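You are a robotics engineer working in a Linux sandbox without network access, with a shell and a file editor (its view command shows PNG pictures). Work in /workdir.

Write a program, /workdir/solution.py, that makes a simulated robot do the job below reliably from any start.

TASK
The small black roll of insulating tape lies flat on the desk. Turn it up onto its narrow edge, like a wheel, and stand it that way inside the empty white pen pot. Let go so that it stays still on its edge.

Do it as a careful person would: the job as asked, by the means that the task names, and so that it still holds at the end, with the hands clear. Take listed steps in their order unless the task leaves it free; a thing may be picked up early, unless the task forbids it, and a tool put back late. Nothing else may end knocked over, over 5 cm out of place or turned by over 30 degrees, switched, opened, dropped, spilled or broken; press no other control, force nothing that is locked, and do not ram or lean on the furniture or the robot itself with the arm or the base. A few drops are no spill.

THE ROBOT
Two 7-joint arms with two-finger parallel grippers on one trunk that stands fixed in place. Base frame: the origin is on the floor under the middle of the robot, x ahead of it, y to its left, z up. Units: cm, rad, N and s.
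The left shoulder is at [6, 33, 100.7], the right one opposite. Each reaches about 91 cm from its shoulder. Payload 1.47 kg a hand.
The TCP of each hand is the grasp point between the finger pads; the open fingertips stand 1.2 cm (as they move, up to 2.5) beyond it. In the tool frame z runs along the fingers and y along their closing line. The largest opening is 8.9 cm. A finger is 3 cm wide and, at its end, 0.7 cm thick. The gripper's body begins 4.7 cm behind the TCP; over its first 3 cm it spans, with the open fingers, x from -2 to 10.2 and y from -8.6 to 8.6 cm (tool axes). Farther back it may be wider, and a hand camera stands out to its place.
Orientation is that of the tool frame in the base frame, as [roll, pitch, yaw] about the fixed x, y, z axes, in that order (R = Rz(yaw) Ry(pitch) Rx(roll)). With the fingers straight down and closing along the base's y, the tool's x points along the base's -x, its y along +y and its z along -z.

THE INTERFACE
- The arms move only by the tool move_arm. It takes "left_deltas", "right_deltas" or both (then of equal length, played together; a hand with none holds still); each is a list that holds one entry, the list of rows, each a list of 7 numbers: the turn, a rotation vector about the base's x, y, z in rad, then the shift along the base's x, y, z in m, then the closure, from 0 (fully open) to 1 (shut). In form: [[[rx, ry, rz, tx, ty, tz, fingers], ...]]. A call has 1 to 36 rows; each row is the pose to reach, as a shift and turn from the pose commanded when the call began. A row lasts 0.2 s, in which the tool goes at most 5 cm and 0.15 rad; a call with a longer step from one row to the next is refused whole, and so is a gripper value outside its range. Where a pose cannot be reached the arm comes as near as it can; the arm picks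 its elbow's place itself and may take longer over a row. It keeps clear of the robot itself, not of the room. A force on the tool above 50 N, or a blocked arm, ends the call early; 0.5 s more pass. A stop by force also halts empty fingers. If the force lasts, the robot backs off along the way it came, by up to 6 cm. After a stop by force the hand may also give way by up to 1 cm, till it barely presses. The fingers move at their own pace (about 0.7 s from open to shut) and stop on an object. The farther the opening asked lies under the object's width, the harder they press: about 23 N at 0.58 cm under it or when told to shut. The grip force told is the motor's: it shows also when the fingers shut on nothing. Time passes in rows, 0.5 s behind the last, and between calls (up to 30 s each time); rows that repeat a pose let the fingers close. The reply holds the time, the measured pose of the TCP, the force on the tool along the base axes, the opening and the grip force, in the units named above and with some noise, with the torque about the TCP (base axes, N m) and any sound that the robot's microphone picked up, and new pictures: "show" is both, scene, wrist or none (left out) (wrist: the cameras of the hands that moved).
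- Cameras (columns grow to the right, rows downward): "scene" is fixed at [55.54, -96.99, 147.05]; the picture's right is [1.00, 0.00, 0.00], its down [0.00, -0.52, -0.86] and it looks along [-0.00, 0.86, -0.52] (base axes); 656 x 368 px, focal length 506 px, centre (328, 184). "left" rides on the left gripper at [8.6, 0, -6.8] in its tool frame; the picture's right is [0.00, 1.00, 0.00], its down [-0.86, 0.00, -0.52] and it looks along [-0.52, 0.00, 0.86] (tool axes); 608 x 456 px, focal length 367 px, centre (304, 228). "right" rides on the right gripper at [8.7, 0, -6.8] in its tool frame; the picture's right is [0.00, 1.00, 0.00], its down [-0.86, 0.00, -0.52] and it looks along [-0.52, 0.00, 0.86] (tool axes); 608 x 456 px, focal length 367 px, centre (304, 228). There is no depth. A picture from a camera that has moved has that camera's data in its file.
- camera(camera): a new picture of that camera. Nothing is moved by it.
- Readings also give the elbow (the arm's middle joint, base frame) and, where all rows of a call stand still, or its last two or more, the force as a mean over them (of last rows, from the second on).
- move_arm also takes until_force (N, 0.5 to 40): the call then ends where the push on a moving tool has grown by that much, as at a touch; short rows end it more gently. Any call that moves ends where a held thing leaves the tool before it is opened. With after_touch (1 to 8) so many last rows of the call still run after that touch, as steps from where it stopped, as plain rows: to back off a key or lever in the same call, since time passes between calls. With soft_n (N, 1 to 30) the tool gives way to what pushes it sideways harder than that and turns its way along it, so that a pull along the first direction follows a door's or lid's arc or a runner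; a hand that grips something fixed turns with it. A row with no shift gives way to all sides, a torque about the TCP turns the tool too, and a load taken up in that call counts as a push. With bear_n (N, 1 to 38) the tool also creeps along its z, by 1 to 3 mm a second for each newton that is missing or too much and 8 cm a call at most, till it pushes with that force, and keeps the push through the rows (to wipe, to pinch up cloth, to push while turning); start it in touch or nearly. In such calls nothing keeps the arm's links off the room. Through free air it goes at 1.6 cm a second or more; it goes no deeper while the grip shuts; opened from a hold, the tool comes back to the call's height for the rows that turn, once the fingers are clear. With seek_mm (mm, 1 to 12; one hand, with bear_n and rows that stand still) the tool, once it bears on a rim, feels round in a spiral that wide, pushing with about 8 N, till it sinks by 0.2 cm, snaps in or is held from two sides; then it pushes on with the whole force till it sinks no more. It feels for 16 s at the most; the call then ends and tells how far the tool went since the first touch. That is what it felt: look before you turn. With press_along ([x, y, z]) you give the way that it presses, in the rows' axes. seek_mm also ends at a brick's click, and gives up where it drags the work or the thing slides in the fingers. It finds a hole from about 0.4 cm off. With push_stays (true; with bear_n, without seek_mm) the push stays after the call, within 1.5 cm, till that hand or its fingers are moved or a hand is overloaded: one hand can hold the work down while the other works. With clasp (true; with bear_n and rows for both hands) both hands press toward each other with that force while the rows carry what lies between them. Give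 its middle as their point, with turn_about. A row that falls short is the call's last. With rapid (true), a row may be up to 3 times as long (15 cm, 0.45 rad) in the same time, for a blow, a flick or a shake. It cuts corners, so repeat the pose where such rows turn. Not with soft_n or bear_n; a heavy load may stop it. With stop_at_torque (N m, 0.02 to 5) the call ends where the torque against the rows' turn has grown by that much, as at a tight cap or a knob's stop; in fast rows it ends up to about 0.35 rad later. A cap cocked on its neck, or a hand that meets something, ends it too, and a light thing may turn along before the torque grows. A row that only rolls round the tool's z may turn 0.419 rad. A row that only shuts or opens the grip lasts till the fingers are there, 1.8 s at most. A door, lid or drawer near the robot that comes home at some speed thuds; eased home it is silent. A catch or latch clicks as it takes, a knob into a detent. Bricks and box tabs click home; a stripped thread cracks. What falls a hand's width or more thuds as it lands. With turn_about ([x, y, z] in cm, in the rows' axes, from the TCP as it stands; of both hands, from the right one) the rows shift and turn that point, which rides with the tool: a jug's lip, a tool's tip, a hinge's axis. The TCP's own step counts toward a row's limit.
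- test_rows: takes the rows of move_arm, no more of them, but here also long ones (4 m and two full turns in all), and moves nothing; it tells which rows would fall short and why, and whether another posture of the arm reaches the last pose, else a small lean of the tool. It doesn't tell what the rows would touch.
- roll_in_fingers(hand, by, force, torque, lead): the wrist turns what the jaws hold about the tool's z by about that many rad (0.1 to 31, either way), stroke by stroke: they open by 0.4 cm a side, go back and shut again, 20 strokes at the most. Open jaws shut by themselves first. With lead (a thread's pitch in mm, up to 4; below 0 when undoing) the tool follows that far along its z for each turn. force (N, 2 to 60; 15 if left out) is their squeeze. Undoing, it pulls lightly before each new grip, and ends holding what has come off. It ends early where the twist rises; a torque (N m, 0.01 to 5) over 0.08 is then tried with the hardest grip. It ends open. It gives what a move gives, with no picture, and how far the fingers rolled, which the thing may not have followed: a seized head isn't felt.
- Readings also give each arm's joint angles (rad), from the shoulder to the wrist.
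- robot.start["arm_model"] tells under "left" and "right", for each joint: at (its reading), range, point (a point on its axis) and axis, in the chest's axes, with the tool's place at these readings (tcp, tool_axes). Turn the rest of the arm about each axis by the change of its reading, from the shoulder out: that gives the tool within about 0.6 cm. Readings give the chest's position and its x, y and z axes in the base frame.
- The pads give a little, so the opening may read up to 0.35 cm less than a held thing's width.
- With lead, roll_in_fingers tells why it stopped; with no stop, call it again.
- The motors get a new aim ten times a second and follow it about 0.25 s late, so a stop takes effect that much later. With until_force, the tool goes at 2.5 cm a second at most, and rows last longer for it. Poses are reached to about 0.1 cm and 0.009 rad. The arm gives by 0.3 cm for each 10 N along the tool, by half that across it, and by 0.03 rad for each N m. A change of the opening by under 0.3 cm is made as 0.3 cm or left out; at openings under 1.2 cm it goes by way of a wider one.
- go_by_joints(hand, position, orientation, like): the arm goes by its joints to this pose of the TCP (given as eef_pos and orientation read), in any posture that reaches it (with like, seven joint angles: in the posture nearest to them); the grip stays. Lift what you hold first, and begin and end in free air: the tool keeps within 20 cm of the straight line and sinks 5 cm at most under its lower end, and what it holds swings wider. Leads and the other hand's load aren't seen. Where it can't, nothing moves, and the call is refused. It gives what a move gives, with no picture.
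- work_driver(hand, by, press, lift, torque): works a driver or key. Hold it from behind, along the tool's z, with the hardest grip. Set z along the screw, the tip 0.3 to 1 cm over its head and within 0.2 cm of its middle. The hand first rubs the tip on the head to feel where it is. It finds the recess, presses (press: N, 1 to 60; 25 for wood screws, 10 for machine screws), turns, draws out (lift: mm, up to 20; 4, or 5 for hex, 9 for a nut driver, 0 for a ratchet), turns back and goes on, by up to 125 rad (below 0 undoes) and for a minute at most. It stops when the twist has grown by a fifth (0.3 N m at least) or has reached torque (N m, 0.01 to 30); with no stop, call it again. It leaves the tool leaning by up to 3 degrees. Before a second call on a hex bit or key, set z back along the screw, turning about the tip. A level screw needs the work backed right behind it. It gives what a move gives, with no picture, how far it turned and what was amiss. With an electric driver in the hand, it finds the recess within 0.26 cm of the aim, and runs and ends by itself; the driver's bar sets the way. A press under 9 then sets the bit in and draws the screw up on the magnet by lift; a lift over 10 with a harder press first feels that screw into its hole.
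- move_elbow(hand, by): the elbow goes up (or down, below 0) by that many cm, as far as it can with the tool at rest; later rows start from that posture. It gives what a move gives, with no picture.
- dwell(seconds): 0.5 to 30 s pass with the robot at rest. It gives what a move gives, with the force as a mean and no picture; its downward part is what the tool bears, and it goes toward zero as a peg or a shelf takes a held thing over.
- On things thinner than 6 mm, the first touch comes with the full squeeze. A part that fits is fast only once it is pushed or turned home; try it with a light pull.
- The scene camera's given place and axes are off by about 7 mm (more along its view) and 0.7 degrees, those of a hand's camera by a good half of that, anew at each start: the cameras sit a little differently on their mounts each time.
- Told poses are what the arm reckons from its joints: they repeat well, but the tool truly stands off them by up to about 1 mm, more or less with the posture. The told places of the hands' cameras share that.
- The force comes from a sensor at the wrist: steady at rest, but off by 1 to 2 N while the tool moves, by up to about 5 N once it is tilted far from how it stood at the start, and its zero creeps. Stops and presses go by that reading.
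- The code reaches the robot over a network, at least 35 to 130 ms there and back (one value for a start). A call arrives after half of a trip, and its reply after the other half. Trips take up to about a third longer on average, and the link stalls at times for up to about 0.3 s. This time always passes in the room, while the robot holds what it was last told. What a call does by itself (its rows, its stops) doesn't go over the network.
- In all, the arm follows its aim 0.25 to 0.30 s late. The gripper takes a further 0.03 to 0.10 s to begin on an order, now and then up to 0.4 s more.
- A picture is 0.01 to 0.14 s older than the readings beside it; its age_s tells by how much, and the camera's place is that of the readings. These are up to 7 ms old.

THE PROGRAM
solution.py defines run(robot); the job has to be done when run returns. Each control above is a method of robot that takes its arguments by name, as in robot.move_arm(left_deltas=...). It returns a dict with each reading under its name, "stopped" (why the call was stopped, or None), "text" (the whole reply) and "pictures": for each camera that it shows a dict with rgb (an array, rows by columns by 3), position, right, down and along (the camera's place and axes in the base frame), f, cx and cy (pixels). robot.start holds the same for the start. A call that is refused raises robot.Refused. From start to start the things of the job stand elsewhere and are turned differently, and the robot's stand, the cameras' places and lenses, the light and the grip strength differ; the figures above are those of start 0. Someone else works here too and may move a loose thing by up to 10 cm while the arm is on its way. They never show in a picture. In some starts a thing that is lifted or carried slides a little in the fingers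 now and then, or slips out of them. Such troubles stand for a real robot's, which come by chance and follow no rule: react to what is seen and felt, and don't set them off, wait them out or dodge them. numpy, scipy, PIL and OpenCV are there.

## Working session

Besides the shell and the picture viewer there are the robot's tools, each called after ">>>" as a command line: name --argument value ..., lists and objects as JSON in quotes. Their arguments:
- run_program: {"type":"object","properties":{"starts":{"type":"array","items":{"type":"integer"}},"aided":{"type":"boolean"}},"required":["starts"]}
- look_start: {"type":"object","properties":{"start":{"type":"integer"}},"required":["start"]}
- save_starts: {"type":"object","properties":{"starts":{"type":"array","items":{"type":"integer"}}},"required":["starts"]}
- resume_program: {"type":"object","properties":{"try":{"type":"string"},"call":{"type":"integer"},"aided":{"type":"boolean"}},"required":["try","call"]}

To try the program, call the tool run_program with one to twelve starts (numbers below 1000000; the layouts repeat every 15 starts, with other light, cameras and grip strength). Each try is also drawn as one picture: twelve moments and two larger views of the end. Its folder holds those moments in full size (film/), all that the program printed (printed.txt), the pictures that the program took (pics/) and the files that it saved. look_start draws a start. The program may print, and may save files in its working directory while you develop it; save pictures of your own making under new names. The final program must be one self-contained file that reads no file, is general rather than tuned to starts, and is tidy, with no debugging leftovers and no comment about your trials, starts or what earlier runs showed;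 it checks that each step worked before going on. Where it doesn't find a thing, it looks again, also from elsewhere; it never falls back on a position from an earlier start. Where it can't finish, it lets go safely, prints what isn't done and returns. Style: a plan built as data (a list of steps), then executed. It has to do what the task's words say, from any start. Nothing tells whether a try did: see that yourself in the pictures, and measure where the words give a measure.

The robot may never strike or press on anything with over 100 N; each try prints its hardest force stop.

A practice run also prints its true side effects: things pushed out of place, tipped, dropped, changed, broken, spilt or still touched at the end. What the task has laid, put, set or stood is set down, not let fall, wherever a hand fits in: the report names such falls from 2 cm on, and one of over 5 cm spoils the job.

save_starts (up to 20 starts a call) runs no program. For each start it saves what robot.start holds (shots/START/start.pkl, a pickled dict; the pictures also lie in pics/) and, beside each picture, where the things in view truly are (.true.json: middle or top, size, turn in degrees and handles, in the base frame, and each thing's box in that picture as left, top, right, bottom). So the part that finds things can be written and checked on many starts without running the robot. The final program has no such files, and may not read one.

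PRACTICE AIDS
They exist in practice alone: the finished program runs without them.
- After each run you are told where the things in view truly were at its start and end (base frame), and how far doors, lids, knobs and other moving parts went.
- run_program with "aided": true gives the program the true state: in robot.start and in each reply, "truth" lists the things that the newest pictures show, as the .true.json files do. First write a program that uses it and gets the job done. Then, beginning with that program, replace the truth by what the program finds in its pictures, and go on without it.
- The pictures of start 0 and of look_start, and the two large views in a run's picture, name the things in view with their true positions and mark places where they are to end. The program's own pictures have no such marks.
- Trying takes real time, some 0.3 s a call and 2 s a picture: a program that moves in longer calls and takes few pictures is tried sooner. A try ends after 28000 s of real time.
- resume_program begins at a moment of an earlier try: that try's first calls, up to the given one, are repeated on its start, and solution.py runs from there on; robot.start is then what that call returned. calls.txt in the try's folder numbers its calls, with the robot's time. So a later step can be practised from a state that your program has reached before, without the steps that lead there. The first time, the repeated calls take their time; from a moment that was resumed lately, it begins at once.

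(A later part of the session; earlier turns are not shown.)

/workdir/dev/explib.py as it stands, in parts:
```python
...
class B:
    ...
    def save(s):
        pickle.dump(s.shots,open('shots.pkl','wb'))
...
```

View /tmp/g56.png

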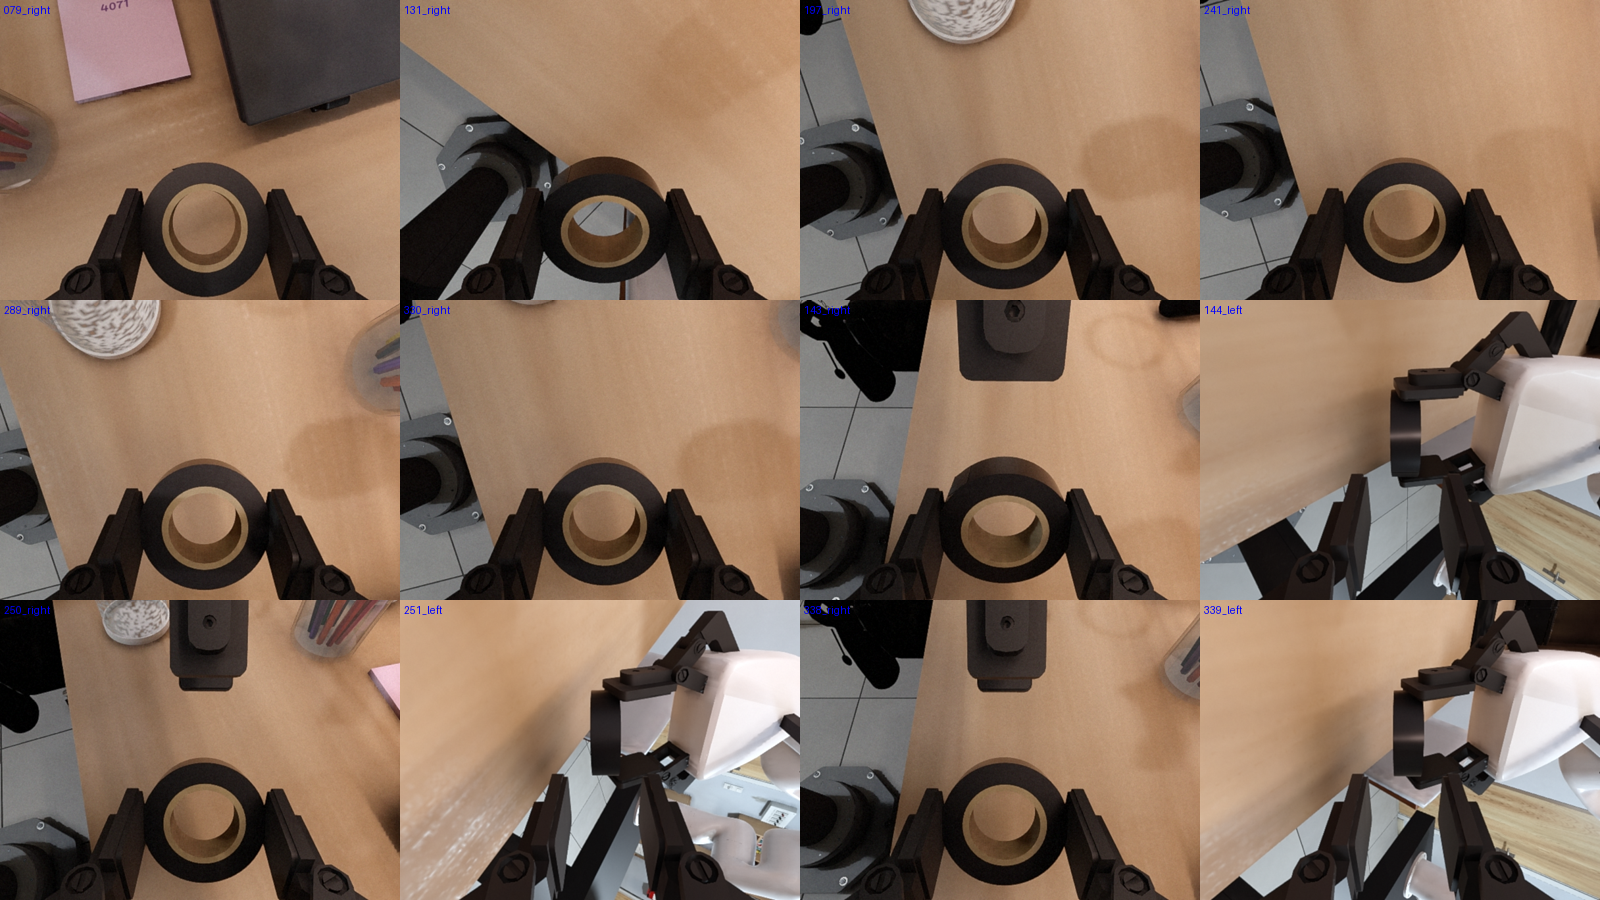

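>>> run_program --starts '[1061,1062,1063,1064,1065,1066,1067,1068,1069,1070,1071,1072]' --aided false

```text
start 1061: the program ran to its end; ended at 125 s after 71 calls; force stops 0; side effects: none; picture: runs/022_start1061/film.png
truly, at the start (base frame, cm): insulating tape middle [73.8, -7.4, 76.9], turned 99.0 degrees; pen pot top [63.8, 16.6, 76.4], turned 3.0 degrees; pen pot middle [63.8, 16.6, 80.9], turned 3.0 degrees
truly, at the end (base frame, cm): insulating tape middle [64.0, 16.6, 79.5], turned 170.0 degrees; pen pot middle [63.8, 16.6, 80.9], turned 3.0 degrees; grey laptop lid middle [87.1, -30.6, 83.5], turned to -0.0 degrees (shut 0.0, open 100.0); fineliner pen middle [82.1, 8.2, 84.7], turned 143.0 degrees; fineliner pen middle [83.6, 9.3, 85.0], turned 107.0 degrees; grey laptop middle [88.8, -30.7, 82.7], turned -92.0 degrees; fineliner pen middle [81.6, 6.4, 84.4], turned 179.0 degrees; fineliner pen middle [85.4, 9.1, 84.1], turned 71.0 degrees; fineliner pen middle [83.5, 3.5, 85.0], turned -109.0 degrees; laptop stand middle [87.8, -30.6, 80.9], turned -92.0 degrees; fineliner pen middle [82.1, 4.7, 84.1], turned -145.0 degrees; fineliner pen middle [86.9, 8.1, 84.4], turned 35.0 degrees; fineliner pen middle [85.3, 3.6, 84.1], turned -73.0 degrees; fineliner pen middle [87.5, 6.3, 84.7], turned -1.0 degrees; laptop charging plug middle [98.1, -16.2, 88.2], turned -92.0 degrees; fineliner pen middle [86.9, 4.6, 85.0], turned -37.0 degrees
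truly, parts that move: keyboard plus key slides from 0 (shut) to 2 (open) mm: -0 at the start, -0 to -0 on the way, -0 at the end; grey laptop lid turns from 0 (shut) to 100 (open) degrees: -0 at the start, -0 to -0 on the way, -0 at the end; keyboard number pad three key slides from 0 (shut) to 2 (open) mm: -0 at the start, -0 to -0 on the way, -0 at the end; keyboard number pad zero key slides from 0 (shut) to 2 (open) mm: -0 at the start, -0 to -0 on the way, -0 at the end; keyboard number pad two key slides from 0 (shut) to 2 (open) mm: -0 at the start, -0 to -0 on the way, -0 at the end; keyboard number pad six key slides from 0 (shut) to 2 (open) mm: -0 at the start, -0 to -0 on the way, -0 at the end; keyboard number pad one key slides from 0 (shut) to 2 (open) mm: -0 at the start, -0 to -0 on the way, -0 at the end; keyboard forward arrow key slides from 0 (shut) to 2 (open) mm: -0 at the start, -0 to -0 on the way, -0 at the end
Done: the roll stands on its edge in the pot.

start 1062: the program ran to its end; ended at 382 s after 218 calls; force stops 0; side effects: none; picture: runs/022_start1062/film.png
truly, at the start (base frame, cm): insulating tape middle [64.2, -14.2, 76.9], turned -62.0 degrees; pen pot top [70.9, 6.4, 76.4], turned 9.0 degrees; pen pot middle [70.9, 6.4, 80.9], turned 9.0 degrees
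truly, at the end (base frame, cm): insulating tape middle [71.3, 6.4, 79.5], turned -20.0 degrees; pen pot top [70.9, 6.5, 76.4], turned 9.0 degrees; pen pot middle [70.9, 6.5, 80.9], turned 9.0 degrees; grey laptop lid middle [92.1, -30.6, 83.5], turned to -0.0 degrees (shut 0.0, open 100.0); keyboard number pad three key middle [84.0, 41.3, 77.8], slid to -0.0 (shut 0.0, open 0.2); keyboard number pad zero key middle [82.1, 44.1, 77.8], slid to -0.0 (shut 0.0, open 0.2); grey laptop middle [93.8, -30.7, 82.7], turned -92.0 degrees; headset middle [93.1, 27.9, 78.1], turned -80.0 degrees; keyboard plus key middle [87.9, 39.5, 77.8], slid to -0.0 (shut 0.0, open 0.2); keyboard forward arrow key middle [82.0, 47.8, 77.8], slid to -0.0 (shut 0.0, open 0.2); laptop stand middle [92.8, -30.6, 80.9], turned -92.0 degrees; keyboard minus key middle [89.8, 39.5, 77.8], slid to -0.0 (shut 0.0, open 0.2)
truly, parts that move: grey laptop lid turns from 0 (shut) to 100 (open) degrees: -0 at the start, -0 to -0 on the way, -0 at the end; keyboard plus key slides from 0 (shut) to 2 (open) mm: -0 at the start, -0 to -0 on the way, -0 at the end; keyboard minus key slides from 0 (shut) to 2 (open) mm: -0 at the start, -0 to -0 on the way, -0 at the end; keyboard number pad three key slides from 0 (shut) to 2 (open) mm: -0 at the start, -0 to -0 on the way, -0 at the end; keyboard number pad zero key slides from 0 (shut) to 2 (open) mm: -0 at the start, -0 to -0 on the way, -0 at the end; keyboard number pad six key slides from 0 (shut) to 2 (open) mm: -0 at the start, -0 to -0 on the way, -0 at the end; keyboard number pad two key slides from 0 (shut) to 2 (open) mm: -0 at the start, -0 to -0 on the way, -0 at the end; keyboard number pad one key slides from 0 (shut) to 2 (open) mm: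 -0 at the start, -0 to -0 on the way, -0 at the end
Could not bring the roll upright over the pot: the left hand was stopped: stopped in row 4 (left hand): the held thing left the tool; the commanded pose is now the measured one.
Could not see that the roll stands still on its edge: the roll is not in the pot.
Could not pick the roll up: the right hand was stopped: stopped in row 10 (right hand): the held thing left the tool; the commanded pose is now the measured one.
Could not pick the roll up: the roll is no longer under the hand.
Could not tip the roll toward the other hand: the right hand was stopped: stopped in row 5 (right hand): the held thing left the tool; the commanded pose is now the measured one.
Done: the roll stands on its edge in the pot.

start 1063: the program ran to its end; ended at 274 s after 139 calls; force stops 0; side effects: none; picture: runs/022_start1063/film.png
truly, at the start (base frame, cm): insulating tape middle [79.4, 1.2, 76.9], turned -127.0 degrees; pen pot top [67.6, 4.8, 76.4], turned -107.0 degrees; pen pot middle [67.6, 4.8, 80.9], turned -107.0 degrees
truly, at the end (base frame, cm): insulating tape middle [66.6, 5.5, 79.5], turned -20.0 degrees; pen pot top [67.0, 5.4, 76.4], turned -102.0 degrees; pen pot middle [67.0, 5.4, 80.9], turned -102.0 degrees; fineliner pen middle [82.1, 13.2, 84.7], turned 143.0 degrees; keyboard number pad three key middle [79.0, 46.3, 77.8], slid to -0.0 (shut 0.0, open 0.2); grey laptop lid middle [87.2, -25.6, 83.5], turned to 0.0 degrees (shut 0.0, open 100.0); keyboard number pad zero key middle [77.1, 49.1, 77.8], slid to -0.0 (shut 0.0, open 0.2); fineliner pen middle [83.6, 14.3, 85.0], turned 107.0 degrees; fineliner pen middle [81.6, 11.4, 84.4], turned 179.0 degrees; keyboard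 number pad two key middle [79.0, 48.2, 77.8], slid to -0.0 (shut 0.0, open 0.2); keyboard number pad six key middle [80.9, 46.4, 77.8], slid to -0.0 (shut 0.0, open 0.2); keyboard forward arrow key middle [77.0, 52.8, 77.8], slid to -0.0 (shut 0.0, open 0.2); headset middle [88.1, 32.9, 78.1], turned -80.0 degrees; keyboard plus key middle [82.9, 44.5, 77.8], slid to -0.0 (shut 0.0, open 0.2); grey laptop middle [89.0, -25.7, 82.7], turned -93.0 degrees; fineliner pen middle [82.1, 9.7, 84.1], turned -145.0 degrees
truly, parts that move: grey laptop lid turns from 0 (shut) to 100 (open) degrees: -0 at the start, -0 to -0 on the way, 0 at the end; keyboard number pad three key slides from 0 (shut) to 2 (open) mm: -0 at the start, -0 to -0 on the way, -0 at the end; keyboard plus key slides from 0 (shut) to 2 (open) mm: -0 at the start, -0 to -0 on the way, -0 at the end; keyboard number pad six key slides from 0 (shut) to 2 (open) mm: -0 at the start, -0 to -0 on the way, -0 at the end; keyboard number pad two key slides from 0 (shut) to 2 (open) mm: -0 at the start, -0 to -0 on the way, -0 at the end; keyboard number pad zero key slides from 0 (shut) to 2 (open) mm: -0 at the start, -0 to -0 on the way, -0 at the end; keyboard minus key slides from 0 (shut) to 2 (open) mm: -0 at the start, -0 to -0 on the way, -0 at the end; keyboard forward arrow key slides from 0 (shut) to 2 (open) mm: -0 at the start, -0 to -0 on the way, -0 at the end
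Could not tip the roll toward the other hand: the roll does not show between the fingers.
Could not tip the roll toward the other hand: the roll does not show between the fingers.
Could not tip the roll toward the other hand: the roll does not show between the fingers.
Done: the roll stands on its edge in the pot.

start 1064: the program ran to its end; ended at 107 s after 61 calls; force stops 0; side effects: none; picture: runs/022_start1064/film.png
truly, at the start (base frame, cm): insulating tape middle [63.5, -17.9, 76.9], turned -167.0 degrees; pen pot top [62.6, 8.5, 76.4], turned -10.0 degrees; pen pot middle [62.6, 8.5, 80.9], turned -10.0 degrees
truly, at the end (base frame, cm): insulating tape middle [62.9, 8.3, 79.5], turned 160.0 degrees; pen pot middle [62.6, 8.5, 80.9], turned -10.0 degrees; keyboard number pad zero key middle [82.1, 39.1, 77.8], slid to -0.0 (shut 0.0, open 0.2); fineliner pen middle [87.1, 3.2, 84.7], turned 143.0 degrees; keyboard number pad three key middle [84.0, 36.3, 77.8], slid to -0.0 (shut 0.0, open 0.2); fineliner pen middle [86.6, 1.4, 84.4], turned 179.0 degrees; fineliner pen middle [88.6, 4.3, 85.0], turned 107.0 degrees; keyboard number pad two key middle [84.0, 38.2, 77.8], slid to -0.0 (shut 0.0, open 0.2); keyboard forward arrow key middle [82.0, 42.8, 77.8], slid to -0.0 (shut 0.0, open 0.2); keyboard number pad six key middle [85.9, 36.4, 77.8], slid to -0.0 (shut 0.0, open 0.2); keyboard number pad one key middle [84.0, 40.1, 77.8], slid to -0.0 (shut 0.0, open 0.2); fineliner pen middle [87.1, -0.3, 84.1], turned -145.0 degrees
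truly, parts that move: grey laptop lid turns from 0 (shut) to 100 (open) degrees: -0 at the start, -0 to -0 on the way, -0 at the end; keyboard number pad three key slides from 0 (shut) to 2 (open) mm: -0 at the start, -0 to -0 on the way, -0 at the end; keyboard number pad zero key slides from 0 (shut) to 2 (open) mm: -0 at the start, -0 to -0 on the way, -0 at the end; keyboard number pad two key slides from 0 (shut) to 2 (open) mm: -0 at the start, -0 to -0 on the way, -0 at the end; keyboard number pad six key slides from 0 (shut) to 2 (open) mm: -0 at the start, -0 to -0 on the way, -0 at the end; keyboard number pad one key slides from 0 (shut) to 2 (open) mm: -0 at the start, -0 to -0 on the way, -0 at the end; keyboard plus key slides from 0 (shut) to 2 (open) mm: -0 at the start, -0 to -0 on the way, -0 at the end; keyboard forward arrow key slides from 0 (shut) to 2 (open) mm: -0 at the start, -0 to -0 on the way, -0 at the end
Done: the roll stands on its edge in the pot.

start 1065: the program ran to its end; ended at 174 s after 99 calls; force stops 0; side effects: none; picture: runs/022_start1065/film.png
truly, at the start (base frame, cm): insulating tape middle [65.0, -20.9, 76.9], turned 104.0 degrees; pen pot top [72.9, 14.1, 76.4], turned 39.0 degrees; pen pot middle [72.9, 14.1, 80.9], turned 39.0 degrees; wardrobe tall door middle [27.0, -100.8, 120.6], turned to 0.0 degrees (shut 0.0, open 100.0)
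truly, at the end (base frame, cm): insulating tape middle [73.4, 14.1, 79.4], turned 171.0 degrees; pen pot top [72.9, 14.1, 76.4], turned 39.0 degrees; pen pot middle [72.9, 14.1, 80.9], turned 39.0 degrees; grey laptop lid middle [87.1, -35.6, 83.5], turned to -0.0 degrees (shut 0.0, open 100.0); fineliner pen middle [82.1, 3.2, 84.7], turned 143.0 degrees; fineliner pen middle [83.6, 4.3, 85.0], turned 107.0 degrees; grey laptop middle [88.8, -35.7, 82.7], turned -92.0 degrees; headset middle [88.1, 22.9, 78.1], turned -80.0 degrees; fineliner pen middle [81.6, 1.4, 84.4], turned 179.0 degrees; fineliner pen middle [85.4, 4.1, 84.1], turned 71.0 degrees; fineliner pen middle [82.1, -0.3, 84.1], turned -145.0 degrees; laptop stand middle [87.8, -35.6, 80.9], turned -92.0 degrees; fineliner pen middle [86.9, 3.1, 84.4], turned 35.0 degrees; fineliner pen middle [83.5, -1.5, 85.0], turned -109.0 degrees; fineliner pen middle [87.5, 1.3, 84.7], turned -1.0 degrees; fineliner pen middle [86.9, -0.4, 85.0], turned -37.0 degrees
truly, parts that move: wardrobe tall door turns from 0 (shut) to 100 (open) degrees: 0 at the start, 0 to 0 on the way, 0 at the end; grey laptop lid turns from 0 (shut) to 100 (open) degrees: -0 at the start, -0 to -0 on the way, -0 at the end; keyboard number pad three key slides from 0 (shut) to 2 (open) mm: -0 at the start, -0 to -0 on the way, -0 at the end; keyboard plus key slides from 0 (shut) to 2 (open) mm: -0 at the start, -0 to -0 on the way, -0 at the end; keyboard minus key slides from 0 (shut) to 2 (open) mm: -0 at the start, -0 to -0 on the way, -0 at the end; keyboard number pad zero key slides from 0 (shut) to 2 (open) mm: -0 at the start, -0 to -0 on the way, -0 at the end; keyboard number pad two key slides from 0 (shut) to 2 (open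) mm: -0 at the start, -0 to -0 on the way, -0 at the end; keyboard number pad six key slides from 0 (shut) to 2 (open) mm: -0 at the start, -0 to -0 on the way, -0 at the end
Could not pick the roll up: the roll has moved.
Done: the roll stands on its edge in the pot.

start 1066: the program ran to its end; ended at 185 s after 107 calls; force stops 0; side effects: none; picture: runs/022_start1066/film.png
truly, at the start (base frame, cm): insulating tape middle [62.6, -17.7, 76.9], turned 38.0 degrees; pen pot top [62.5, 11.9, 76.4], turned 70.0 degrees; pen pot middle [62.5, 11.9, 80.9], turned 70.0 degrees; fineliner pen middle [82.1, -0.2, 84.1], turned -145.0 degrees; fineliner pen middle [83.5, -1.4, 85.0], turned -109.0 degrees; fineliner pen middle [81.6, 1.4, 84.4], turned 179.0 degrees; grey laptop lid middle [87.1, -35.6, 83.5], turned to -0.0 degrees (shut 0.0, open 100.0); fineliner pen middle [82.1, 3.2, 84.7], turned 143.0 degrees; fineliner pen middle [85.3, -1.3, 84.1], turned -73.0 degrees
truly, at the end (base frame, cm): insulating tape middle [62.7, 11.8, 79.4], turned -20.0 degrees; pen pot top [62.5, 11.9, 76.4], turned 70.0 degrees; pen pot middle [62.5, 11.9, 80.9], turned 70.0 degrees; grey laptop lid middle [87.1, -35.6, 83.5], turned to -0.0 degrees (shut 0.0, open 100.0); fineliner pen middle [82.1, 3.2, 84.7], turned 143.0 degrees; fineliner pen middle [83.6, 4.3, 85.0], turned 107.0 degrees; fineliner pen middle [81.6, 1.4, 84.4], turned 179.0 degrees; grey laptop middle [88.8, -35.7, 82.7], turned -92.0 degrees; fineliner pen middle [82.1, -0.2, 84.1], turned -145.0 degrees; fineliner pen middle [85.4, 4.1, 84.1], turned 71.0 degrees; fineliner pen middle [83.5, -1.4, 85.0], turned -109.0 degrees
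truly, parts that move: grey laptop lid turns from 0 (shut) to 100 (open) degrees: -0 at the start, -0 to -0 on the way, -0 at the end; keyboard number pad three key slides from 0 (shut) to 2 (open) mm: -0 at the start, -0 to -0 on the way, -0 at the end; keyboard number pad zero key slides from 0 (shut) to 2 (open) mm: -0 at the start, -0 to -0 on the way, -0 at the end; keyboard number pad six key slides from 0 (shut) to 2 (open) mm: -0 at the start, -0 to -0 on the way, -0 at the end; keyboard plus key slides from 0 (shut) to 2 (open) mm: -0 at the start, -0 to -0 on the way, -0 at the end; keyboard number pad nine key slides from 0 (shut) to 2 (open) mm: -0 at the start, -0 to -0 on the way, -0 at the end; keyboard minus key slides from 0 (shut) to 2 (open) mm: -0 at the start, -0 to -0 on the way, -0 at the end; keyboard number pad five key slides from 0 (shut) to 2 (open) mm: -0 at the start, -0 to -0 on the way, -0 at the end
Could not tip the roll toward the other hand: the right hand was stopped: stopped in row 8 (right hand): the held thing left the tool; the commanded pose is now the measured one.
Done: the roll stands on its edge in the pot.

start 1067: the program ran to its end; ended at 322 s after 175 calls; force stops 0; side effects: none; picture: runs/022_start1067/film.png
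truly, at the start (base frame, cm): insulating tape middle [61.7, -11.1, 76.9], turned 54.0 degrees; pen pot top [58.7, -0.3, 76.4], turned -19.0 degrees; pen pot middle [58.7, -0.3, 80.9], turned -19.0 degrees; fineliner pen middle [82.1, 8.2, 84.7], turned 143.0 degrees; fineliner pen middle [81.6, 6.4, 84.4], turned 179.0 degrees; fineliner pen middle [83.6, 9.3, 85.0], turned 107.0 degrees; fineliner pen middle [82.1, 4.7, 84.1], turned -145.0 degrees
truly, at the end (base frame, cm): insulating tape middle [58.8, -0.4, 79.5], turned -25.0 degrees; pen pot top [58.7, -0.3, 76.4], turned -19.0 degrees; pen pot middle [58.7, -0.3, 80.9], turned -19.0 degrees; keyboard number pad zero key middle [77.1, 44.1, 77.8], slid to -0.0 (shut 0.0, open 0.2); keyboard number pad three key middle [79.0, 41.3, 77.8], slid to -0.0 (shut 0.0, open 0.2); keyboard number pad two key middle [79.0, 43.2, 77.8], slid to -0.0 (shut 0.0, open 0.2); headset middle [88.1, 27.9, 78.1], turned -80.0 degrees; fineliner pen middle [82.1, 8.2, 84.7], turned 143.0 degrees; fineliner pen middle [83.6, 9.3, 85.0], turned 107.0 degrees; fineliner pen middle [83.5, 3.5, 85.0], turned -109.0 degrees; fineliner pen middle [81.6, 6.4, 84.4], turned 179.0 degrees; fineliner pen middle [82.1, 4.7, 84.1], turned -145.0 degrees; fineliner pen middle [85.4, 9.1, 84.1], turned 71.0 degrees
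truly, parts that move: grey laptop lid turns from 0 (shut) to 100 (open) degrees: -0 at the start, -0 to -0 on the way, -0 at the end; keyboard number pad three key slides from 0 (shut) to 2 (open) mm: -0 at the start, -0 to -0 on the way, -0 at the end; keyboard number pad zero key slides from 0 (shut) to 2 (open) mm: -0 at the start, -0 to -0 on the way, -0 at the end; keyboard number pad two key slides from 0 (shut) to 2 (open) mm: -0 at the start, -0 to -0 on the way, -0 at the end; keyboard number pad six key slides from 0 (shut) to 2 (open) mm: -0 at the start, -0 to -0 on the way, -0 at the end; keyboard number pad one key slides from 0 (shut) to 2 (open) mm: -0 at the start, -0 to -0 on the way, -0 at the end; keyboard number pad five key slides from 0 (shut) to 2 (open) mm: -0 at the start, -0 to -0 on the way, -0 at the end; keyboard plus key slides from 0 (shut) to 2 (open) mm: -0 at the start, -0 to -0 on the way, -0 at the end
Could not bring the roll upright over the pot: the left hand was stopped: stopped in row 7 (left hand): the held thing left the tool; the commanded pose is now the measured one.
Could not tip the roll toward the other hand: the right hand was stopped: stopped in row 1 (right hand): the held thing left the tool; the commanded pose is now the measured one.
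Could not pick the roll up: the roll has moved.
Could not bring the roll upright over the pot: the left hand was stopped: stopped in row 6 (left hand): the held thing left the tool; the commanded pose is now the measured one.
Done: the roll stands on its edge in the pot.

start 1068: the program ran to its end; ended at 112 s after 64 calls; force stops 0; side effects: none; picture: runs/022_start1068/film.png
truly, at the start (base frame, cm): insulating tape middle [79.4, -1.9, 76.9], turned 138.0 degrees; pen pot middle [64.7, -6.0, 80.9], turned -90.0 degrees
truly, at the end (base frame, cm): insulating tape middle [64.8, -6.0, 79.4], turned 20.0 degrees; pen pot top [64.7, -6.0, 76.4], turned -90.0 degrees; fineliner pen middle [87.1, 13.2, 84.7], turned 143.0 degrees; fineliner pen middle [86.6, 11.4, 84.4], turned 179.0 degrees; fineliner pen middle [88.6, 14.3, 85.0], turned 107.0 degrees; pen pot middle [64.7, -6.0, 80.9], turned -90.0 degrees; fineliner pen middle [87.1, 9.7, 84.1], turned -145.0 degrees; fineliner pen middle [88.5, 8.5, 85.0], turned -109.0 degrees; fineliner pen middle [90.4, 14.1, 84.1], turned 71.0 degrees; grey laptop lid middle [92.1, -25.6, 83.5], turned to -0.0 degrees (shut 0.0, open 100.0); fineliner pen middle [91.9, 13.1, 84.4], turned 35.0 degrees; fineliner pen middle [90.3, 8.6, 84.1], turned -73.0 degrees; fineliner pen middle [91.9, 9.6, 85.0], turned -37.0 degrees; fineliner pen middle [92.5, 11.3, 84.7], turned -1.0 degrees; pen cup middle [89.5, 11.4, 80.7], turned -90.0 degrees; grey laptop middle [93.8, -25.7, 82.7], turned -92.0 degrees
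truly, parts that move: grey laptop lid turns from 0 (shut) to 100 (open) degrees: -0 at the start, -0 to -0 on the way, -0 at the end
Done: the roll stands on its edge in the pot.

start 1069: the program ran to its end; ended at 114 s after 64 calls; force stops 0; side effects: none; picture: runs/022_start1069/film.png
truly, at the start (base frame, cm): insulating tape middle [71.8, -6.4, 76.9], turned 118.0 degrees; pen pot top [63.7, 22.3, 76.4], turned 104.0 degrees; pen pot middle [63.7, 22.3, 80.9], turned 104.0 degrees; grey laptop lid middle [87.1, -30.6, 83.5], turned to -0.0 degrees (shut 0.0, open 100.0); fineliner pen middle [82.1, 4.7, 84.1], turned -145.0 degrees; fineliner pen middle [83.5, 3.5, 85.0], turned -109.0 degrees; fineliner pen middle [81.6, 6.4, 84.4], turned 179.0 degrees; grey laptop middle [88.8, -30.7, 82.7], turned -92.0 degrees; fineliner pen middle [85.3, 3.6, 84.1], turned -73.0 degrees; fineliner pen middle [82.1, 8.2, 84.7], turned 143.0 degrees; laptop stand middle [87.8, -30.6, 80.9], turned -92.0 degrees; fineliner pen middle [86.9, 4.6, 85.0], turned -37.0 degrees; fineliner pen middle [83.6, 9.3, 85.0], turned 107.0 degrees; pen cup middle [84.5, 6.4, 80.7], turned -90.0 degrees; fineliner pen middle [87.5, 6.3, 84.7], turned -1.0 degrees; fineliner pen middle [85.4, 9.1, 84.1], turned 71.0 degrees
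truly, at the end (base frame, cm): insulating tape middle [63.3, 22.3, 79.5], turned 170.0 degrees; pen pot middle [63.7, 22.3, 80.9], turned 104.0 degrees; grey laptop lid middle [87.1, -30.6, 83.5], turned to -0.0 degrees (shut 0.0, open 100.0); grey laptop middle [88.8, -30.7, 82.7], turned -92.0 degrees; fineliner pen middle [82.1, 8.2, 84.7], turned 143.0 degrees; fineliner pen middle [83.6, 9.3, 85.0], turned 107.0 degrees; fineliner pen middle [83.5, 3.5, 85.0], turned -109.0 degrees; fineliner pen middle [82.1, 4.7, 84.1], turned -145.0 degrees; fineliner pen middle [81.6, 6.4, 84.4], turned 179.0 degrees; fineliner pen middle [85.4, 9.1, 84.1], turned 71.0 degrees; laptop stand middle [87.8, -30.6, 80.9], turned -92.0 degrees; fineliner pen middle [85.3, 3.6, 84.1], turned -73.0 degrees; fineliner pen middle [86.9, 8.1, 84.4], turned 35.0 degrees; fineliner pen middle [86.9, 4.6, 85.0], turned -37.0 degrees; laptop charging plug middle [98.1, -16.2, 88.2], turned -92.0 degrees; fineliner pen middle [87.5, 6.3, 84.7], turned -1.0 degrees
truly, parts that move: grey laptop lid turns from 0 (shut) to 100 (open) degrees: -0 at the start, -0 to -0 on the way, -0 at the end; keyboard number pad three key slides from 0 (shut) to 2 (open) mm: -0 at the start, -0 to -0 on the way, -0 at the end; keyboard number pad zero key slides from 0 (shut) to 2 (open) mm: -0 at the start, -0 to -0 on the way, -0 at the end; keyboard number pad two key slides from 0 (shut) to 2 (open) mm: -0 at the start, -0 to -0 on the way, -0 at the end; keyboard number pad six key slides from 0 (shut) to 2 (open) mm: -0 at the start, -0 to -0 on the way, -0 at the end; keyboard number pad one key slides from 0 (shut) to 2 (open) mm: -0 at the start, -0 to -0 on the way, -0 at the end; keyboard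 forward arrow key slides from 0 (shut) to 2 (open) mm: -0 at the start, -0 to -0 on the way, -0 at the end; keyboard number pad five key slides from 0 (shut) to 2 (open) mm: -0 at the start, -0 to -0 on the way, -0 at the end
Done: the roll stands on its edge in the pot.

start 1070: the program ran to its end; ended at 108 s after 62 calls; force stops 0; side effects: none; picture: runs/022_start1070/film.png
truly, at the start (base frame, cm): insulating tape middle [59.2, -11.5, 76.9], turned 84.0 degrees; pen pot top [69.3, 14.6, 76.4], turned -3.0 degrees; pen pot middle [69.3, 14.6, 80.9], turned -3.0 degrees; fineliner pen middle [81.6, 11.4, 84.4], turned 179.0 degrees; fineliner pen middle [82.1, 13.2, 84.7], turned 143.0 degrees; fineliner pen middle [82.1, 9.7, 84.1], turned -145.0 degrees; fineliner pen middle [83.6, 14.3, 85.0], turned 107.0 degrees
truly, at the end (base frame, cm): insulating tape middle [69.5, 14.7, 79.5], turned -150.0 degrees; pen pot top [69.3, 14.6, 76.4], turned -3.0 degrees; pen pot middle [69.3, 14.6, 80.9], turned -3.0 degrees; fineliner pen middle [82.1, 13.2, 84.7], turned 143.0 degrees; fineliner pen middle [81.6, 11.4, 84.4], turned 179.0 degrees; fineliner pen middle [83.6, 14.3, 85.0], turned 107.0 degrees; grey laptop lid middle [87.1, -25.6, 83.5], turned to -0.0 degrees (shut 0.0, open 100.0); fineliner pen middle [82.1, 9.7, 84.1], turned -145.0 degrees; fineliner pen middle [85.4, 14.1, 84.1], turned 71.0 degrees; fineliner pen middle [83.5, 8.5, 85.0], turned -109.0 degrees; keyboard number pad three key middle [79.0, 46.3, 77.8], slid to -0.0 (shut 0.0, open 0.2); fineliner pen middle [86.9, 13.1, 84.4], turned 35.0 degrees; keyboard number pad zero key middle [77.1, 49.1, 77.8], slid to -0.0 (shut 0.0, open 0.2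); headset middle [88.1, 32.9, 78.1], turned -80.0 degrees; fineliner pen middle [85.3, 8.6, 84.1], turned -73.0 degrees; keyboard number pad two key middle [79.0, 48.2, 77.8], slid to -0.0 (shut 0.0, open 0.2)
truly, parts that move: grey laptop lid turns from 0 (shut) to 100 (open) degrees: -0 at the start, -0 to -0 on the way, -0 at the end; keyboard number pad three key slides from 0 (shut) to 2 (open) mm: -0 at the start, -0 to -0 on the way, -0 at the end; keyboard number pad zero key slides from 0 (shut) to 2 (open) mm: -0 at the start, -0 to -0 on the way, -0 at the end; keyboard number pad two key slides from 0 (shut) to 2 (open) mm: -0 at the start, -0 to -0 on the way, -0 at the end; keyboard number pad six key slides from 0 (shut) to 2 (open) mm: -0 at the start, -0 to -0 on the way, -0 at the end; keyboard plus key slides from 0 (shut) to 2 (open) mm: -0 at the start, -0 to -0 on the way, -0 at the end; keyboard number pad one key slides from 0 (shut) to 2 (open) mm: -0 at the start, -0 to -0 on the way, -0 at the end; keyboard number pad five key slides from 0 (shut) to 2 (open) mm: -0 at the start, -0 to -0 on the way, -0 at the end
Done: the roll stands on its edge in the pot.

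start 1071: the program ran to its end; ended at 112 s after 64 calls; force stops 0; side effects: none; picture: runs/022_start1071/film.png
truly, at the start (base frame, cm): insulating tape middle [82.8, -3.8, 76.9], turned 29.0 degrees; pen pot top [78.0, 13.6, 76.4], turned -157.0 degrees; pen pot middle [78.0, 13.6, 80.9], turned -157.0 degrees
truly, at the end (base frame, cm): insulating tape middle [78.4, 13.6, 79.4], turned -10.0 degrees; pen pot middle [78.0, 13.6, 80.9], turned -157.0 degrees; grey laptop lid middle [97.1, -30.6, 83.5], turned to -0.0 degrees (shut 0.0, open 100.0); fineliner pen middle [92.1, 8.2, 84.7], turned 143.0 degrees; headset middle [98.1, 27.9, 78.1], turned -80.0 degrees; fineliner pen middle [93.6, 9.3, 85.0], turned 107.0 degrees; fineliner pen middle [91.6, 6.4, 84.4], turned 179.0 degrees; grey laptop middle [98.8, -30.7, 82.7], turned -92.0 degrees; fineliner pen middle [93.5, 3.5, 85.0], turned -109.0 degrees; fineliner pen middle [92.1, 4.7, 84.1], turned -145.0 degrees; fineliner pen middle [95.4, 9.1, 84.1], turned 71.0 degrees
truly, parts that move: keyboard number pad three key slides from 0 (shut) to 2 (open) mm: -0 at the start, -0 to -0 on the way, -0 at the end; grey laptop lid turns from 0 (shut) to 100 (open) degrees: -0 at the start, -0 to -0 on the way, -0 at the end; keyboard number pad zero key slides from 0 (shut) to 2 (open) mm: -0 at the start, -0 to -0 on the way, -0 at the end; keyboard number pad two key slides from 0 (shut) to 2 (open) mm: -0 at the start, -0 to -0 on the way, -0 at the end; keyboard number pad six key slides from 0 (shut) to 2 (open) mm: -0 at the start, -0 to -0 on the way, -0 at the end; keyboard plus key slides from 0 (shut) to 2 (open) mm: -0 at the start, -0 to -0 on the way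, -0 at the end; keyboard number pad one key slides from 0 (shut) to 2 (open) mm: -0 at the start, -0 to -0 on the way, -0 at the end; keyboard number pad five key slides from 0 (shut) to 2 (open) mm: -0 at the start, -0 to -0 on the way, -0 at the end
Done: the roll stands on its edge in the pot.

start 1072: the program ran to its end; ended at 327 s after 173 calls; force stops 0; side effects: none; picture: runs/022_start1072/film.png
truly, at the start (base frame, cm): insulating tape middle [66.1, -0.3, 76.9], turned 174.0 degrees; pen pot top [76.7, -10.9, 76.4], turned -166.0 degrees; grey laptop lid middle [87.1, -35.6, 83.5], turned to -0.0 degrees (shut 0.0, open 100.0); pen pot middle [76.7, -10.9, 80.9], turned -166.0 degrees; grey laptop middle [88.8, -35.7, 82.7], turned -92.0 degrees; laptop stand middle [87.8, -35.6, 80.9], turned -92.0 degrees; fineliner pen middle [83.5, -1.5, 85.0], turned -109.0 degrees; fineliner pen middle [82.1, -0.3, 84.1], turned -145.0 degrees; laptop charging plug middle [98.1, -21.2, 88.2], turned -92.0 degrees; fineliner pen middle [81.6, 1.4, 84.4], turned 179.0 degrees; fineliner pen middle [85.3, -1.4, 84.1], turned -73.0 degrees; fineliner pen middle [82.1, 3.2, 84.7], turned 143.0 degrees; fineliner pen middle [83.6, 4.3, 85.0], turned 107.0 degrees; network plug middle [97.1, -48.7, 88.3], turned -92.0 degrees; fineliner pen middle [86.9, -0.4, 85.0], turned -37.0 degrees
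truly, at the end (base frame, cm): insulating tape middle [76.0, -11.2, 79.5], turned 10.0 degrees; pen pot top [76.3, -11.1, 76.4], turned -167.0 degrees; fineliner pen middle [82.1, 3.2, 84.7], turned 143.0 degrees; fineliner pen middle [83.6, 4.3, 85.0], turned 107.0 degrees; grey laptop lid middle [87.1, -35.6, 83.5], turned to -0.0 degrees (shut 0.0, open 100.0); fineliner pen middle [81.6, 1.4, 84.4], turned 179.0 degrees; pen pot middle [76.3, -11.1, 80.9], turned -167.0 degrees; fineliner pen middle [82.1, -0.3, 84.1], turned -145.0 degrees; fineliner pen middle [85.4, 4.1, 84.1], turned 71.0 degrees; grey laptop middle [88.8, -35.7, 82.7], turned -92.0 degrees; headset middle [88.1, 22.9, 78.1], turned -80.0 degrees; fineliner pen middle [83.5, -1.5, 85.0], turned -109.0 degrees; fineliner pen middle [86.9, 3.1, 84.4], turned 35.0 degrees; laptop stand middle [87.8, -35.6, 80.9], turned -92.0 degrees; fineliner pen middle [87.5, 1.3, 84.7], turned -1.0 degrees; fineliner pen middle [85.3, -1.4, 84.1], turned -73.0 degrees
truly, parts that move: grey laptop lid turns from 0 (shut) to 100 (open) degrees: -0 at the start, -0 to -0 on the way, -0 at the end; keyboard number pad three key slides from 0 (shut) to 2 (open) mm: -0 at the start, -0 to -0 on the way, -0 at the end; keyboard number pad six key slides from 0 (shut) to 2 (open) mm: -0 at the start, -0 to -0 on the way, -0 at the end; keyboard number pad zero key slides from 0 (shut) to 2 (open) mm: -0 at the start, -0 to -0 on the way, -0 at the end; keyboard number pad two key slides from 0 (shut) to 2 (open) mm: -0 at the start, -0 to -0 on the way, -0 at the end; keyboard number pad one key slides from 0 (shut) to 2 (open) mm: -0 at the start, -0 to -0 on the way, -0 at the end; keyboard plus key slides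 from 0 (shut) to 2 (open) mm: -0 at the start, -0 to -0 on the way, -0 at the end; keyboard forward arrow key slides from 0 (shut) to 2 (open) mm: -0 at the start, -0 to -0 on the way, -0 at the end
Could not pick the roll up: the roll is no longer under the hand.
Could not bring the roll upright over the pot: the right hand was stopped: stopped in row 2 (right hand): the held thing left the tool; the commanded pose is now the measured one.
Could not see that the roll stands still on its edge: the roll is not on its edge.
Done: the roll stands on its edge in the pot.
```

View /workdir/runs/022_start1063/film.png

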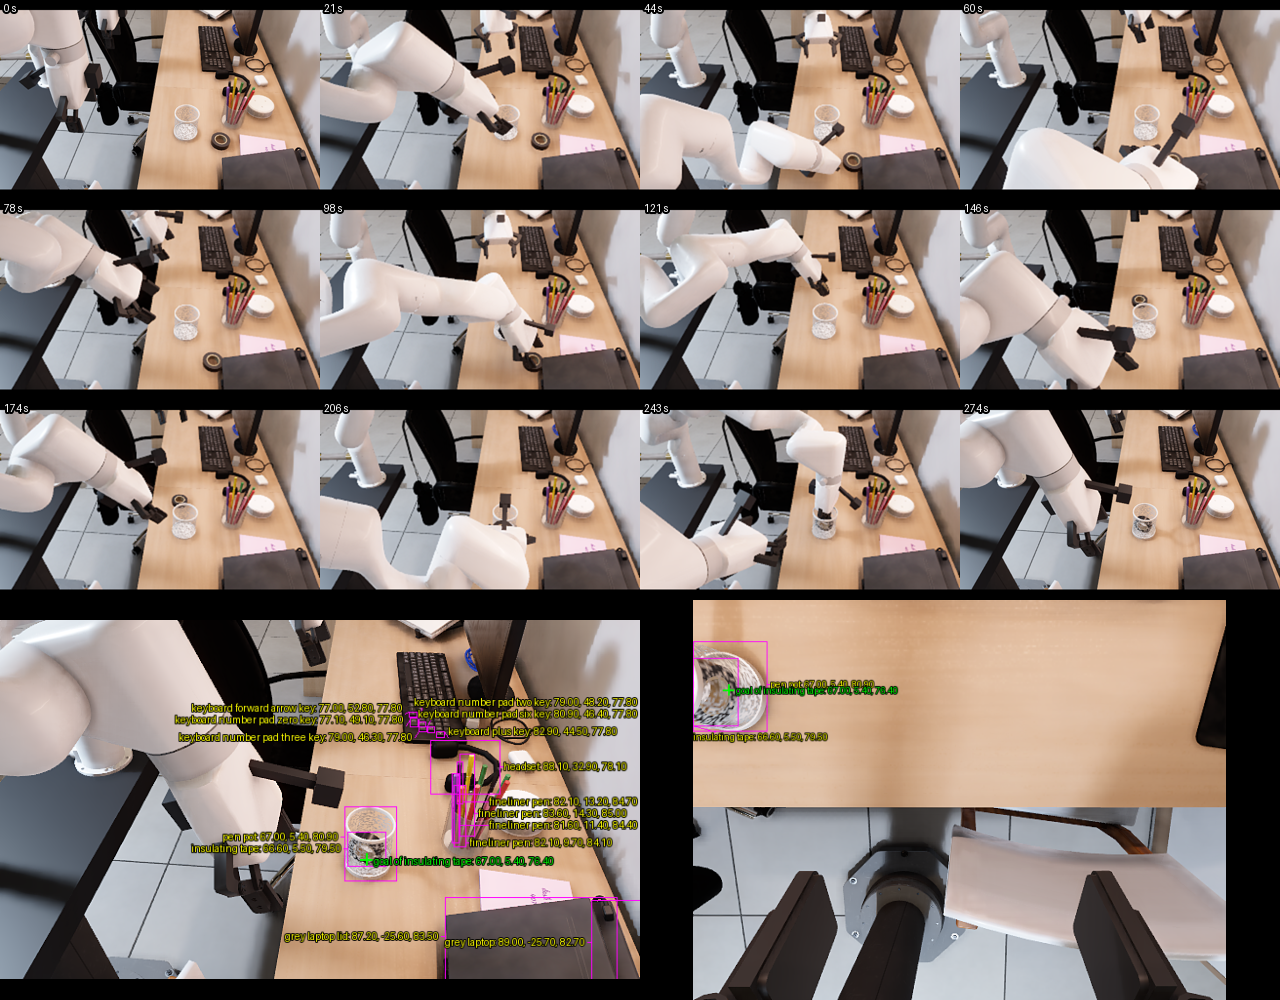

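```bash
cd /workdir && cat > dev/sheet.py <<'E'
import glob,sys
from PIL import Image, ImageDraw
def sheet(files,labels,out,cols=4,w=400,h=300):
    S=Image.new('RGB',(cols*w,((len(files)+cols-1)//cols)*h))
    for i,(f,l) in enumerate(zip(files,labels)):
        im=Image.open(f).convert('RGB').resize((w,h)); ImageDraw.Draw(im).text((4,4),l,fill=(0,0,255))
        S.paste(im,((i%cols)*w,(i//cols)*h))
    S.save(out)
if __name__=='__main__':
    fs=sorted(glob.glob(f'runs/{sys.argv[1]}/pics/*.png'))[int(sys.argv[2]):int(sys.argv[3])]
    sheet(fs,[f.split('/')[-1] for f in fs],'/tmp/sheet.png')
E
ls runs/022_start1063/pics/*.png | xargs -n1 basename | tr '\n' ' '; echo; awk '{printf "%s/%s/%s ", $1,$2,$4}' runs/022_start1063/calls.txt; python dev/sheet.py 022_start1063 7 19; cat dev/dbg.py; cat dev/ed.py; cat dev/x_resume.py
```

```text
000_left.png 000_right.png 000_scene.png 004_left.png 005_right.png 009_left.png 010_right.png 018_left.png 019_right.png 031_left.png 033_right.png 045_left.png 046_right.png 059_left.png 060_right.png 063_right.png 069_right.png 071_right.png 074_right.png 093_left.png 094_right.png 098_left.png 099_right.png 104_left.png 105_right.png 113_left.png 114_right.png 116_right.png 122_right.png 123_left.png 133_right.png 134_left.png 141_right.png 145_right.png 148_left.png 149_right.png 152_left.png 164_left.png 166_left.png 
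1/5.2/go_by_joints 2/9.4/go_by_joints 3/9.6/camera 4/9.9/camera 5/12.0/go_by_joints 6/13.9/go_by_joints 7/14.0/camera 8/14.4/camera 9/20.6/move_arm 10/23.2/move_arm 11/24.9/move_arm 12/27.2/move_arm 13/29.3/move_arm 14/29.4/camera 15/29.8/camera 16/31.9/move_arm 17/34.3/move_arm 18/37.0/move_arm 19/44.0/move_arm 20/46.9/move_arm 21/49.2/move_arm 22/52.2/move_arm 23/54.2/move_arm 24/54.3/camera 25/54.8/camera 26/57.7/move_arm 27/59.7/move_arm 28/61.7/move_arm 29/63.8/move_arm 30/66.2/move_arm 31/68.2/move_arm 32/70.3/move_arm 33/72.4/move_arm 34/72.5/camera 35/73.1/camera 36/78.2/move_arm 37/80.3/move_arm 38/82.5/move_arm 39/84.8/move_arm 40/87.1/move_arm 41/88.5/move_arm 42/90.8/move_arm 43/92.9/move_arm 44/94.1/move_elbow 45/94.2/camera 46/95.0/camera 47/97.8/move_arm 48/97.9/camera 49/100.0/move_arm 50/102.2/move_arm 51/103.7/move_arm 52/106.3/move_arm 53/106.5/camera 54/108.6/dwell 55/108.8/camera 56/110.9/dwell 57/111.0/camera 58/113.2/dwell 59/115.9/move_arm 60/121.3/move_arm 61/126.0/move_arm 62/127.4/move_arm 63/129.7/move_arm 64/134.5/move_arm 65/136.9/move_arm 66/139.8/move_arm 67/142.7/move_arm 68/145.6/move_arm 69/148.0/move_arm 70/150.3/move_arm 71/151.7/move_arm 72/151.8/camera 73/152.5/camera 74/155.5/move_arm 75/158.2/move_arm 76/158.3/camera 77/158.9/camera 78/162.6/move_arm 79/164.4/move_arm 80/166.8/move_arm 81/166.9/camera 82/167.5/camera 83/173.8/move_arm 84/176.4/move_arm 85/178.1/move_arm 86/181.0/move_arm 87/183.1/move_arm 88/183.2/camera 89/183.8/camera 90/186.7/move_arm 91/186.8/camera 92/188.8/move_arm 93/191.0/move_arm 94/192.7/move_arm 95/195.3/move_arm 96/195.5/camera 97/195.6/camera 98/199.2/move_arm 99/201.7/move_arm 100/203.0/move_elbow 101/205.7/move_arm 102/207.4/move_arm 103/209.8/move_arm 104/212.3/move_arm 105/214.4/move_arm 106/214.7/camera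 107/214.8/camera 108/216.7/move_arm 109/219.2/move_arm 110/220.6/move_arm 111/222.3/move_arm 112/224.8/move_arm 113/224.9/camera 114/227.1/move_arm 115/228.9/move_arm 116/229.0/camera 117/231.8/move_arm 118/234.5/move_arm 119/234.6/camera 120/234.7/camera 121/236.5/move_arm 122/239.7/move_arm 123/239.8/camera 124/243.2/move_arm 125/246.8/move_arm 126/248.3/move_arm 127/249.9/dwell 128/252.9/move_arm 129/256.0/move_arm 130/257.9/move_arm 131/259.6/move_arm 132/261.3/move_arm 133/261.4/camera 134/264.1/dwell 135/264.2/camera 136/266.6/move_arm 137/269.0/move_arm 138/271.3/move_arm 139/274.2/move_arm 

# ---- development instrumentation
import pickle as _pk, time as _time
np.set_printoptions(precision=2,suppress=True,linewidth=200)
_SHOTS=[]; _TAG=['start']; _TR={}
_LOG=open('moves.txt','w')
def _log(*a): print(*a,file=_LOG,flush=True)
def _upd(tr):
    for t in tr or []:
        if t['name']=='insulating tape' and 'centre' in t: _TR['roll']=np.array(t['centre']); _TR['tilt']=t['tilt']
        if t['name']=='pen pot': _TR['pot']=np.array((t.get('centre') or t['top'])[:2]+[76.])
_oview=Rig.view
def _look(self,name):
    r=self.robot.camera(camera=name)
    self.truth=r.get('truth'); _upd(self.truth)
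    return self.view(name,r['pictures'][name])
def _view(self,name,picture):
    v=_oview(self,name,picture)
    _SHOTS.append(dict(tag=_TAG[0],name=name,pic=picture,hands={h:((x[0].p,x[0].R),x[1]) for h,x in v.hands.items()},truth=getattr(self,'truth',self.robot.start.get('truth')),mounts=self.mounts,time=self.readings['time']))
    v.idx=len(_SHOTS)-1
    return v
Rig.look=_look; Rig.view=_view
_ofollow=Rig.follow
def _follow(self,hand,poses,**o):
    ok=_ofollow(self,hand,poses,**o); r=self.readings; p=self.pose(hand); _upd(r.get('truth'))
    extra=[l for l in r['text'].split('\n') if not l.startswith(('time','left_','right_','chest','stops so','left joints','right joints'))]
    _log('   ',_TAG[0],hand[0],'t',r['time'],p.p,'err',np.round(p.p-poses[-1].p,2),round(float(norm(turn_between(p.R,poses[-1].R))),3),'w',self.opening(hand),'F',r[hand+'_force'],'q',np.round(r[hand+'_joint angles'],1).tolist(),'el',round(r[hand+'_elbow'][2]),_TR.get('roll',''),_TR.get('tilt',''),extra or '')
    return ok
Rig.follow=_follow
def _wrap(name,show):
    f=globals()[name]
    def g(*a,**k):
        t=_time.process_time(); r=f(*a,**k); _log('  *',name,show(r,*a) if r is not None else ('None',[[v.idx for v in x] for x in a if isinstance(x,list)]),'cpu',round(_time.process_time()-t,1)); return r
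    globals()[name]=g
_ix=lambda vs:[v.idx for v in vs]
_wrap('find_roll',lambda r,vs,*a:f"{_ix(vs)} {r.centre} {r.axis} ERR {r.centre-_TR['roll'] if 'roll' in _TR else ''}")
_wrap('find_pot',lambda r,vs,*a:f"{_ix(vs)} {r} ERR {r-_TR['pot'] if 'pot' in _TR else ''}")
_wrap('find_mount',lambda r,vs:f"{_ix(vs)} {vs[0].name} {r[:3]} {np.degrees(r[3:])}")
_wrap('find_held',lambda r,h,vs:f"{_ix(vs)} {h.centre}->{r.centre} {h.axis}->{r.axis}")
_wrap('dark_patch',lambda r,v,p:f"{v.idx} {r}")
_wrap('find_way',lambda r,*a:f"spare {r.spare:.1f} top {r.poses.p[:,2].max():.1f}")
_sc=lambda r,*a:f"{r.merit:.1f} {r.pose.p} head {heading_of(r.pose.R[:,0]):.0f} lean {lean_of(r.pose.R):.0f}"
for _n in 'choose_diameter_grasp choose_face_grasp choose_entry choose_watch_post choose_look_into choose_set_down'.split(): _wrap(_n,_sc)
_wrap('choose_meeting',lambda r,*a:_sc(r[0])+' | '+_sc(r[1]))
_osh=Job.sight_held
def _sh(self,views):
    _SHOTS[views[0].idx]['held']=(self.hand,tuple(self.held),_ix(views))
    _osh(self,views)
    if 'roll' in _TR:
        b=to_base(self.rig.pose(self.hand),self.held); _log('  * held ERR(tool)',self.rig.pose(self.hand).R.T@(b.centre-_TR['roll']),'tilt',round(np.degrees(np.arccos(abs(b.axis[2]))),1),_TR['tilt'])
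Job.sight_held=_sh
def _tagged(step):
    def act(job):
        _TAG[0]=step.action.__name__; _log('STEP',step.name,job.hand)
        try: step.action(job)
        except Exception as e: _log('FAIL',repr(e)); raise
    return step._replace(action=act)
PLAN=[_tagged(s) for s in PLAN]
_orun=run
def run(robot):
    _upd(robot.start.get('truth'))
    try: _orun(robot)
    finally: _pk.dump(_SHOTS,open('shots.pkl','wb'))
_wrap('choose_pour',lambda r,*a:_sc(r[0])+f' | {r[1][-1].p} {r[1][-1].R@r[0].pose.R[2]} {[round(p.p[2],1) for p in r[1]]}')
def sub(f,a,b):
    import glob
    f=glob.glob(f'/workdir/dev/{f}*.py')[0]
    s=open(f).read(); assert s.count(a)>=1,(f,a); open(f,'w').write(s.replace(a,b))
def between(f,a,b,new):
    import glob
    f=glob.glob(f'/workdir/dev/{f}*.py')[0]
    s=open(f).read(); i=s.index(a); j=s.index(b,i+1) if b else len(s); open(f,'w').write(s[:i]+new+s[j:])

_run1=run
def run(robot):
    st=dict(_pk.load(open('/workdir/shots/5/start.pkl','rb'))); print(sorted(robot.start)); st.update({k:v for k,v in robot.start.items()})
    st.update(robot.dwell(seconds=.5)); st['pictures']={}; tr=[]
    for c in ('scene','left','right'):
        r=robot.camera(camera=c); st['pictures'][c]=r['pictures'][c]; _upd(r.get('truth'))
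    robot.start=st
    oi=Job.__init__
    def ini(j,r):
        oi(j,r); j.desk=76.; j.pot=_TR['pot']; j.roll=Roll(j.pot+[0,-15,1],UP); j.hand='left'
        v=j.look_round()+j.look_round(); j.room=Room(j.overviews+v,j.desk,[(j.roll.centre,3.1),(j.pot,4.08)]); j.place=IN_POT
    Job.__init__=ini
    _run1(robot)
```

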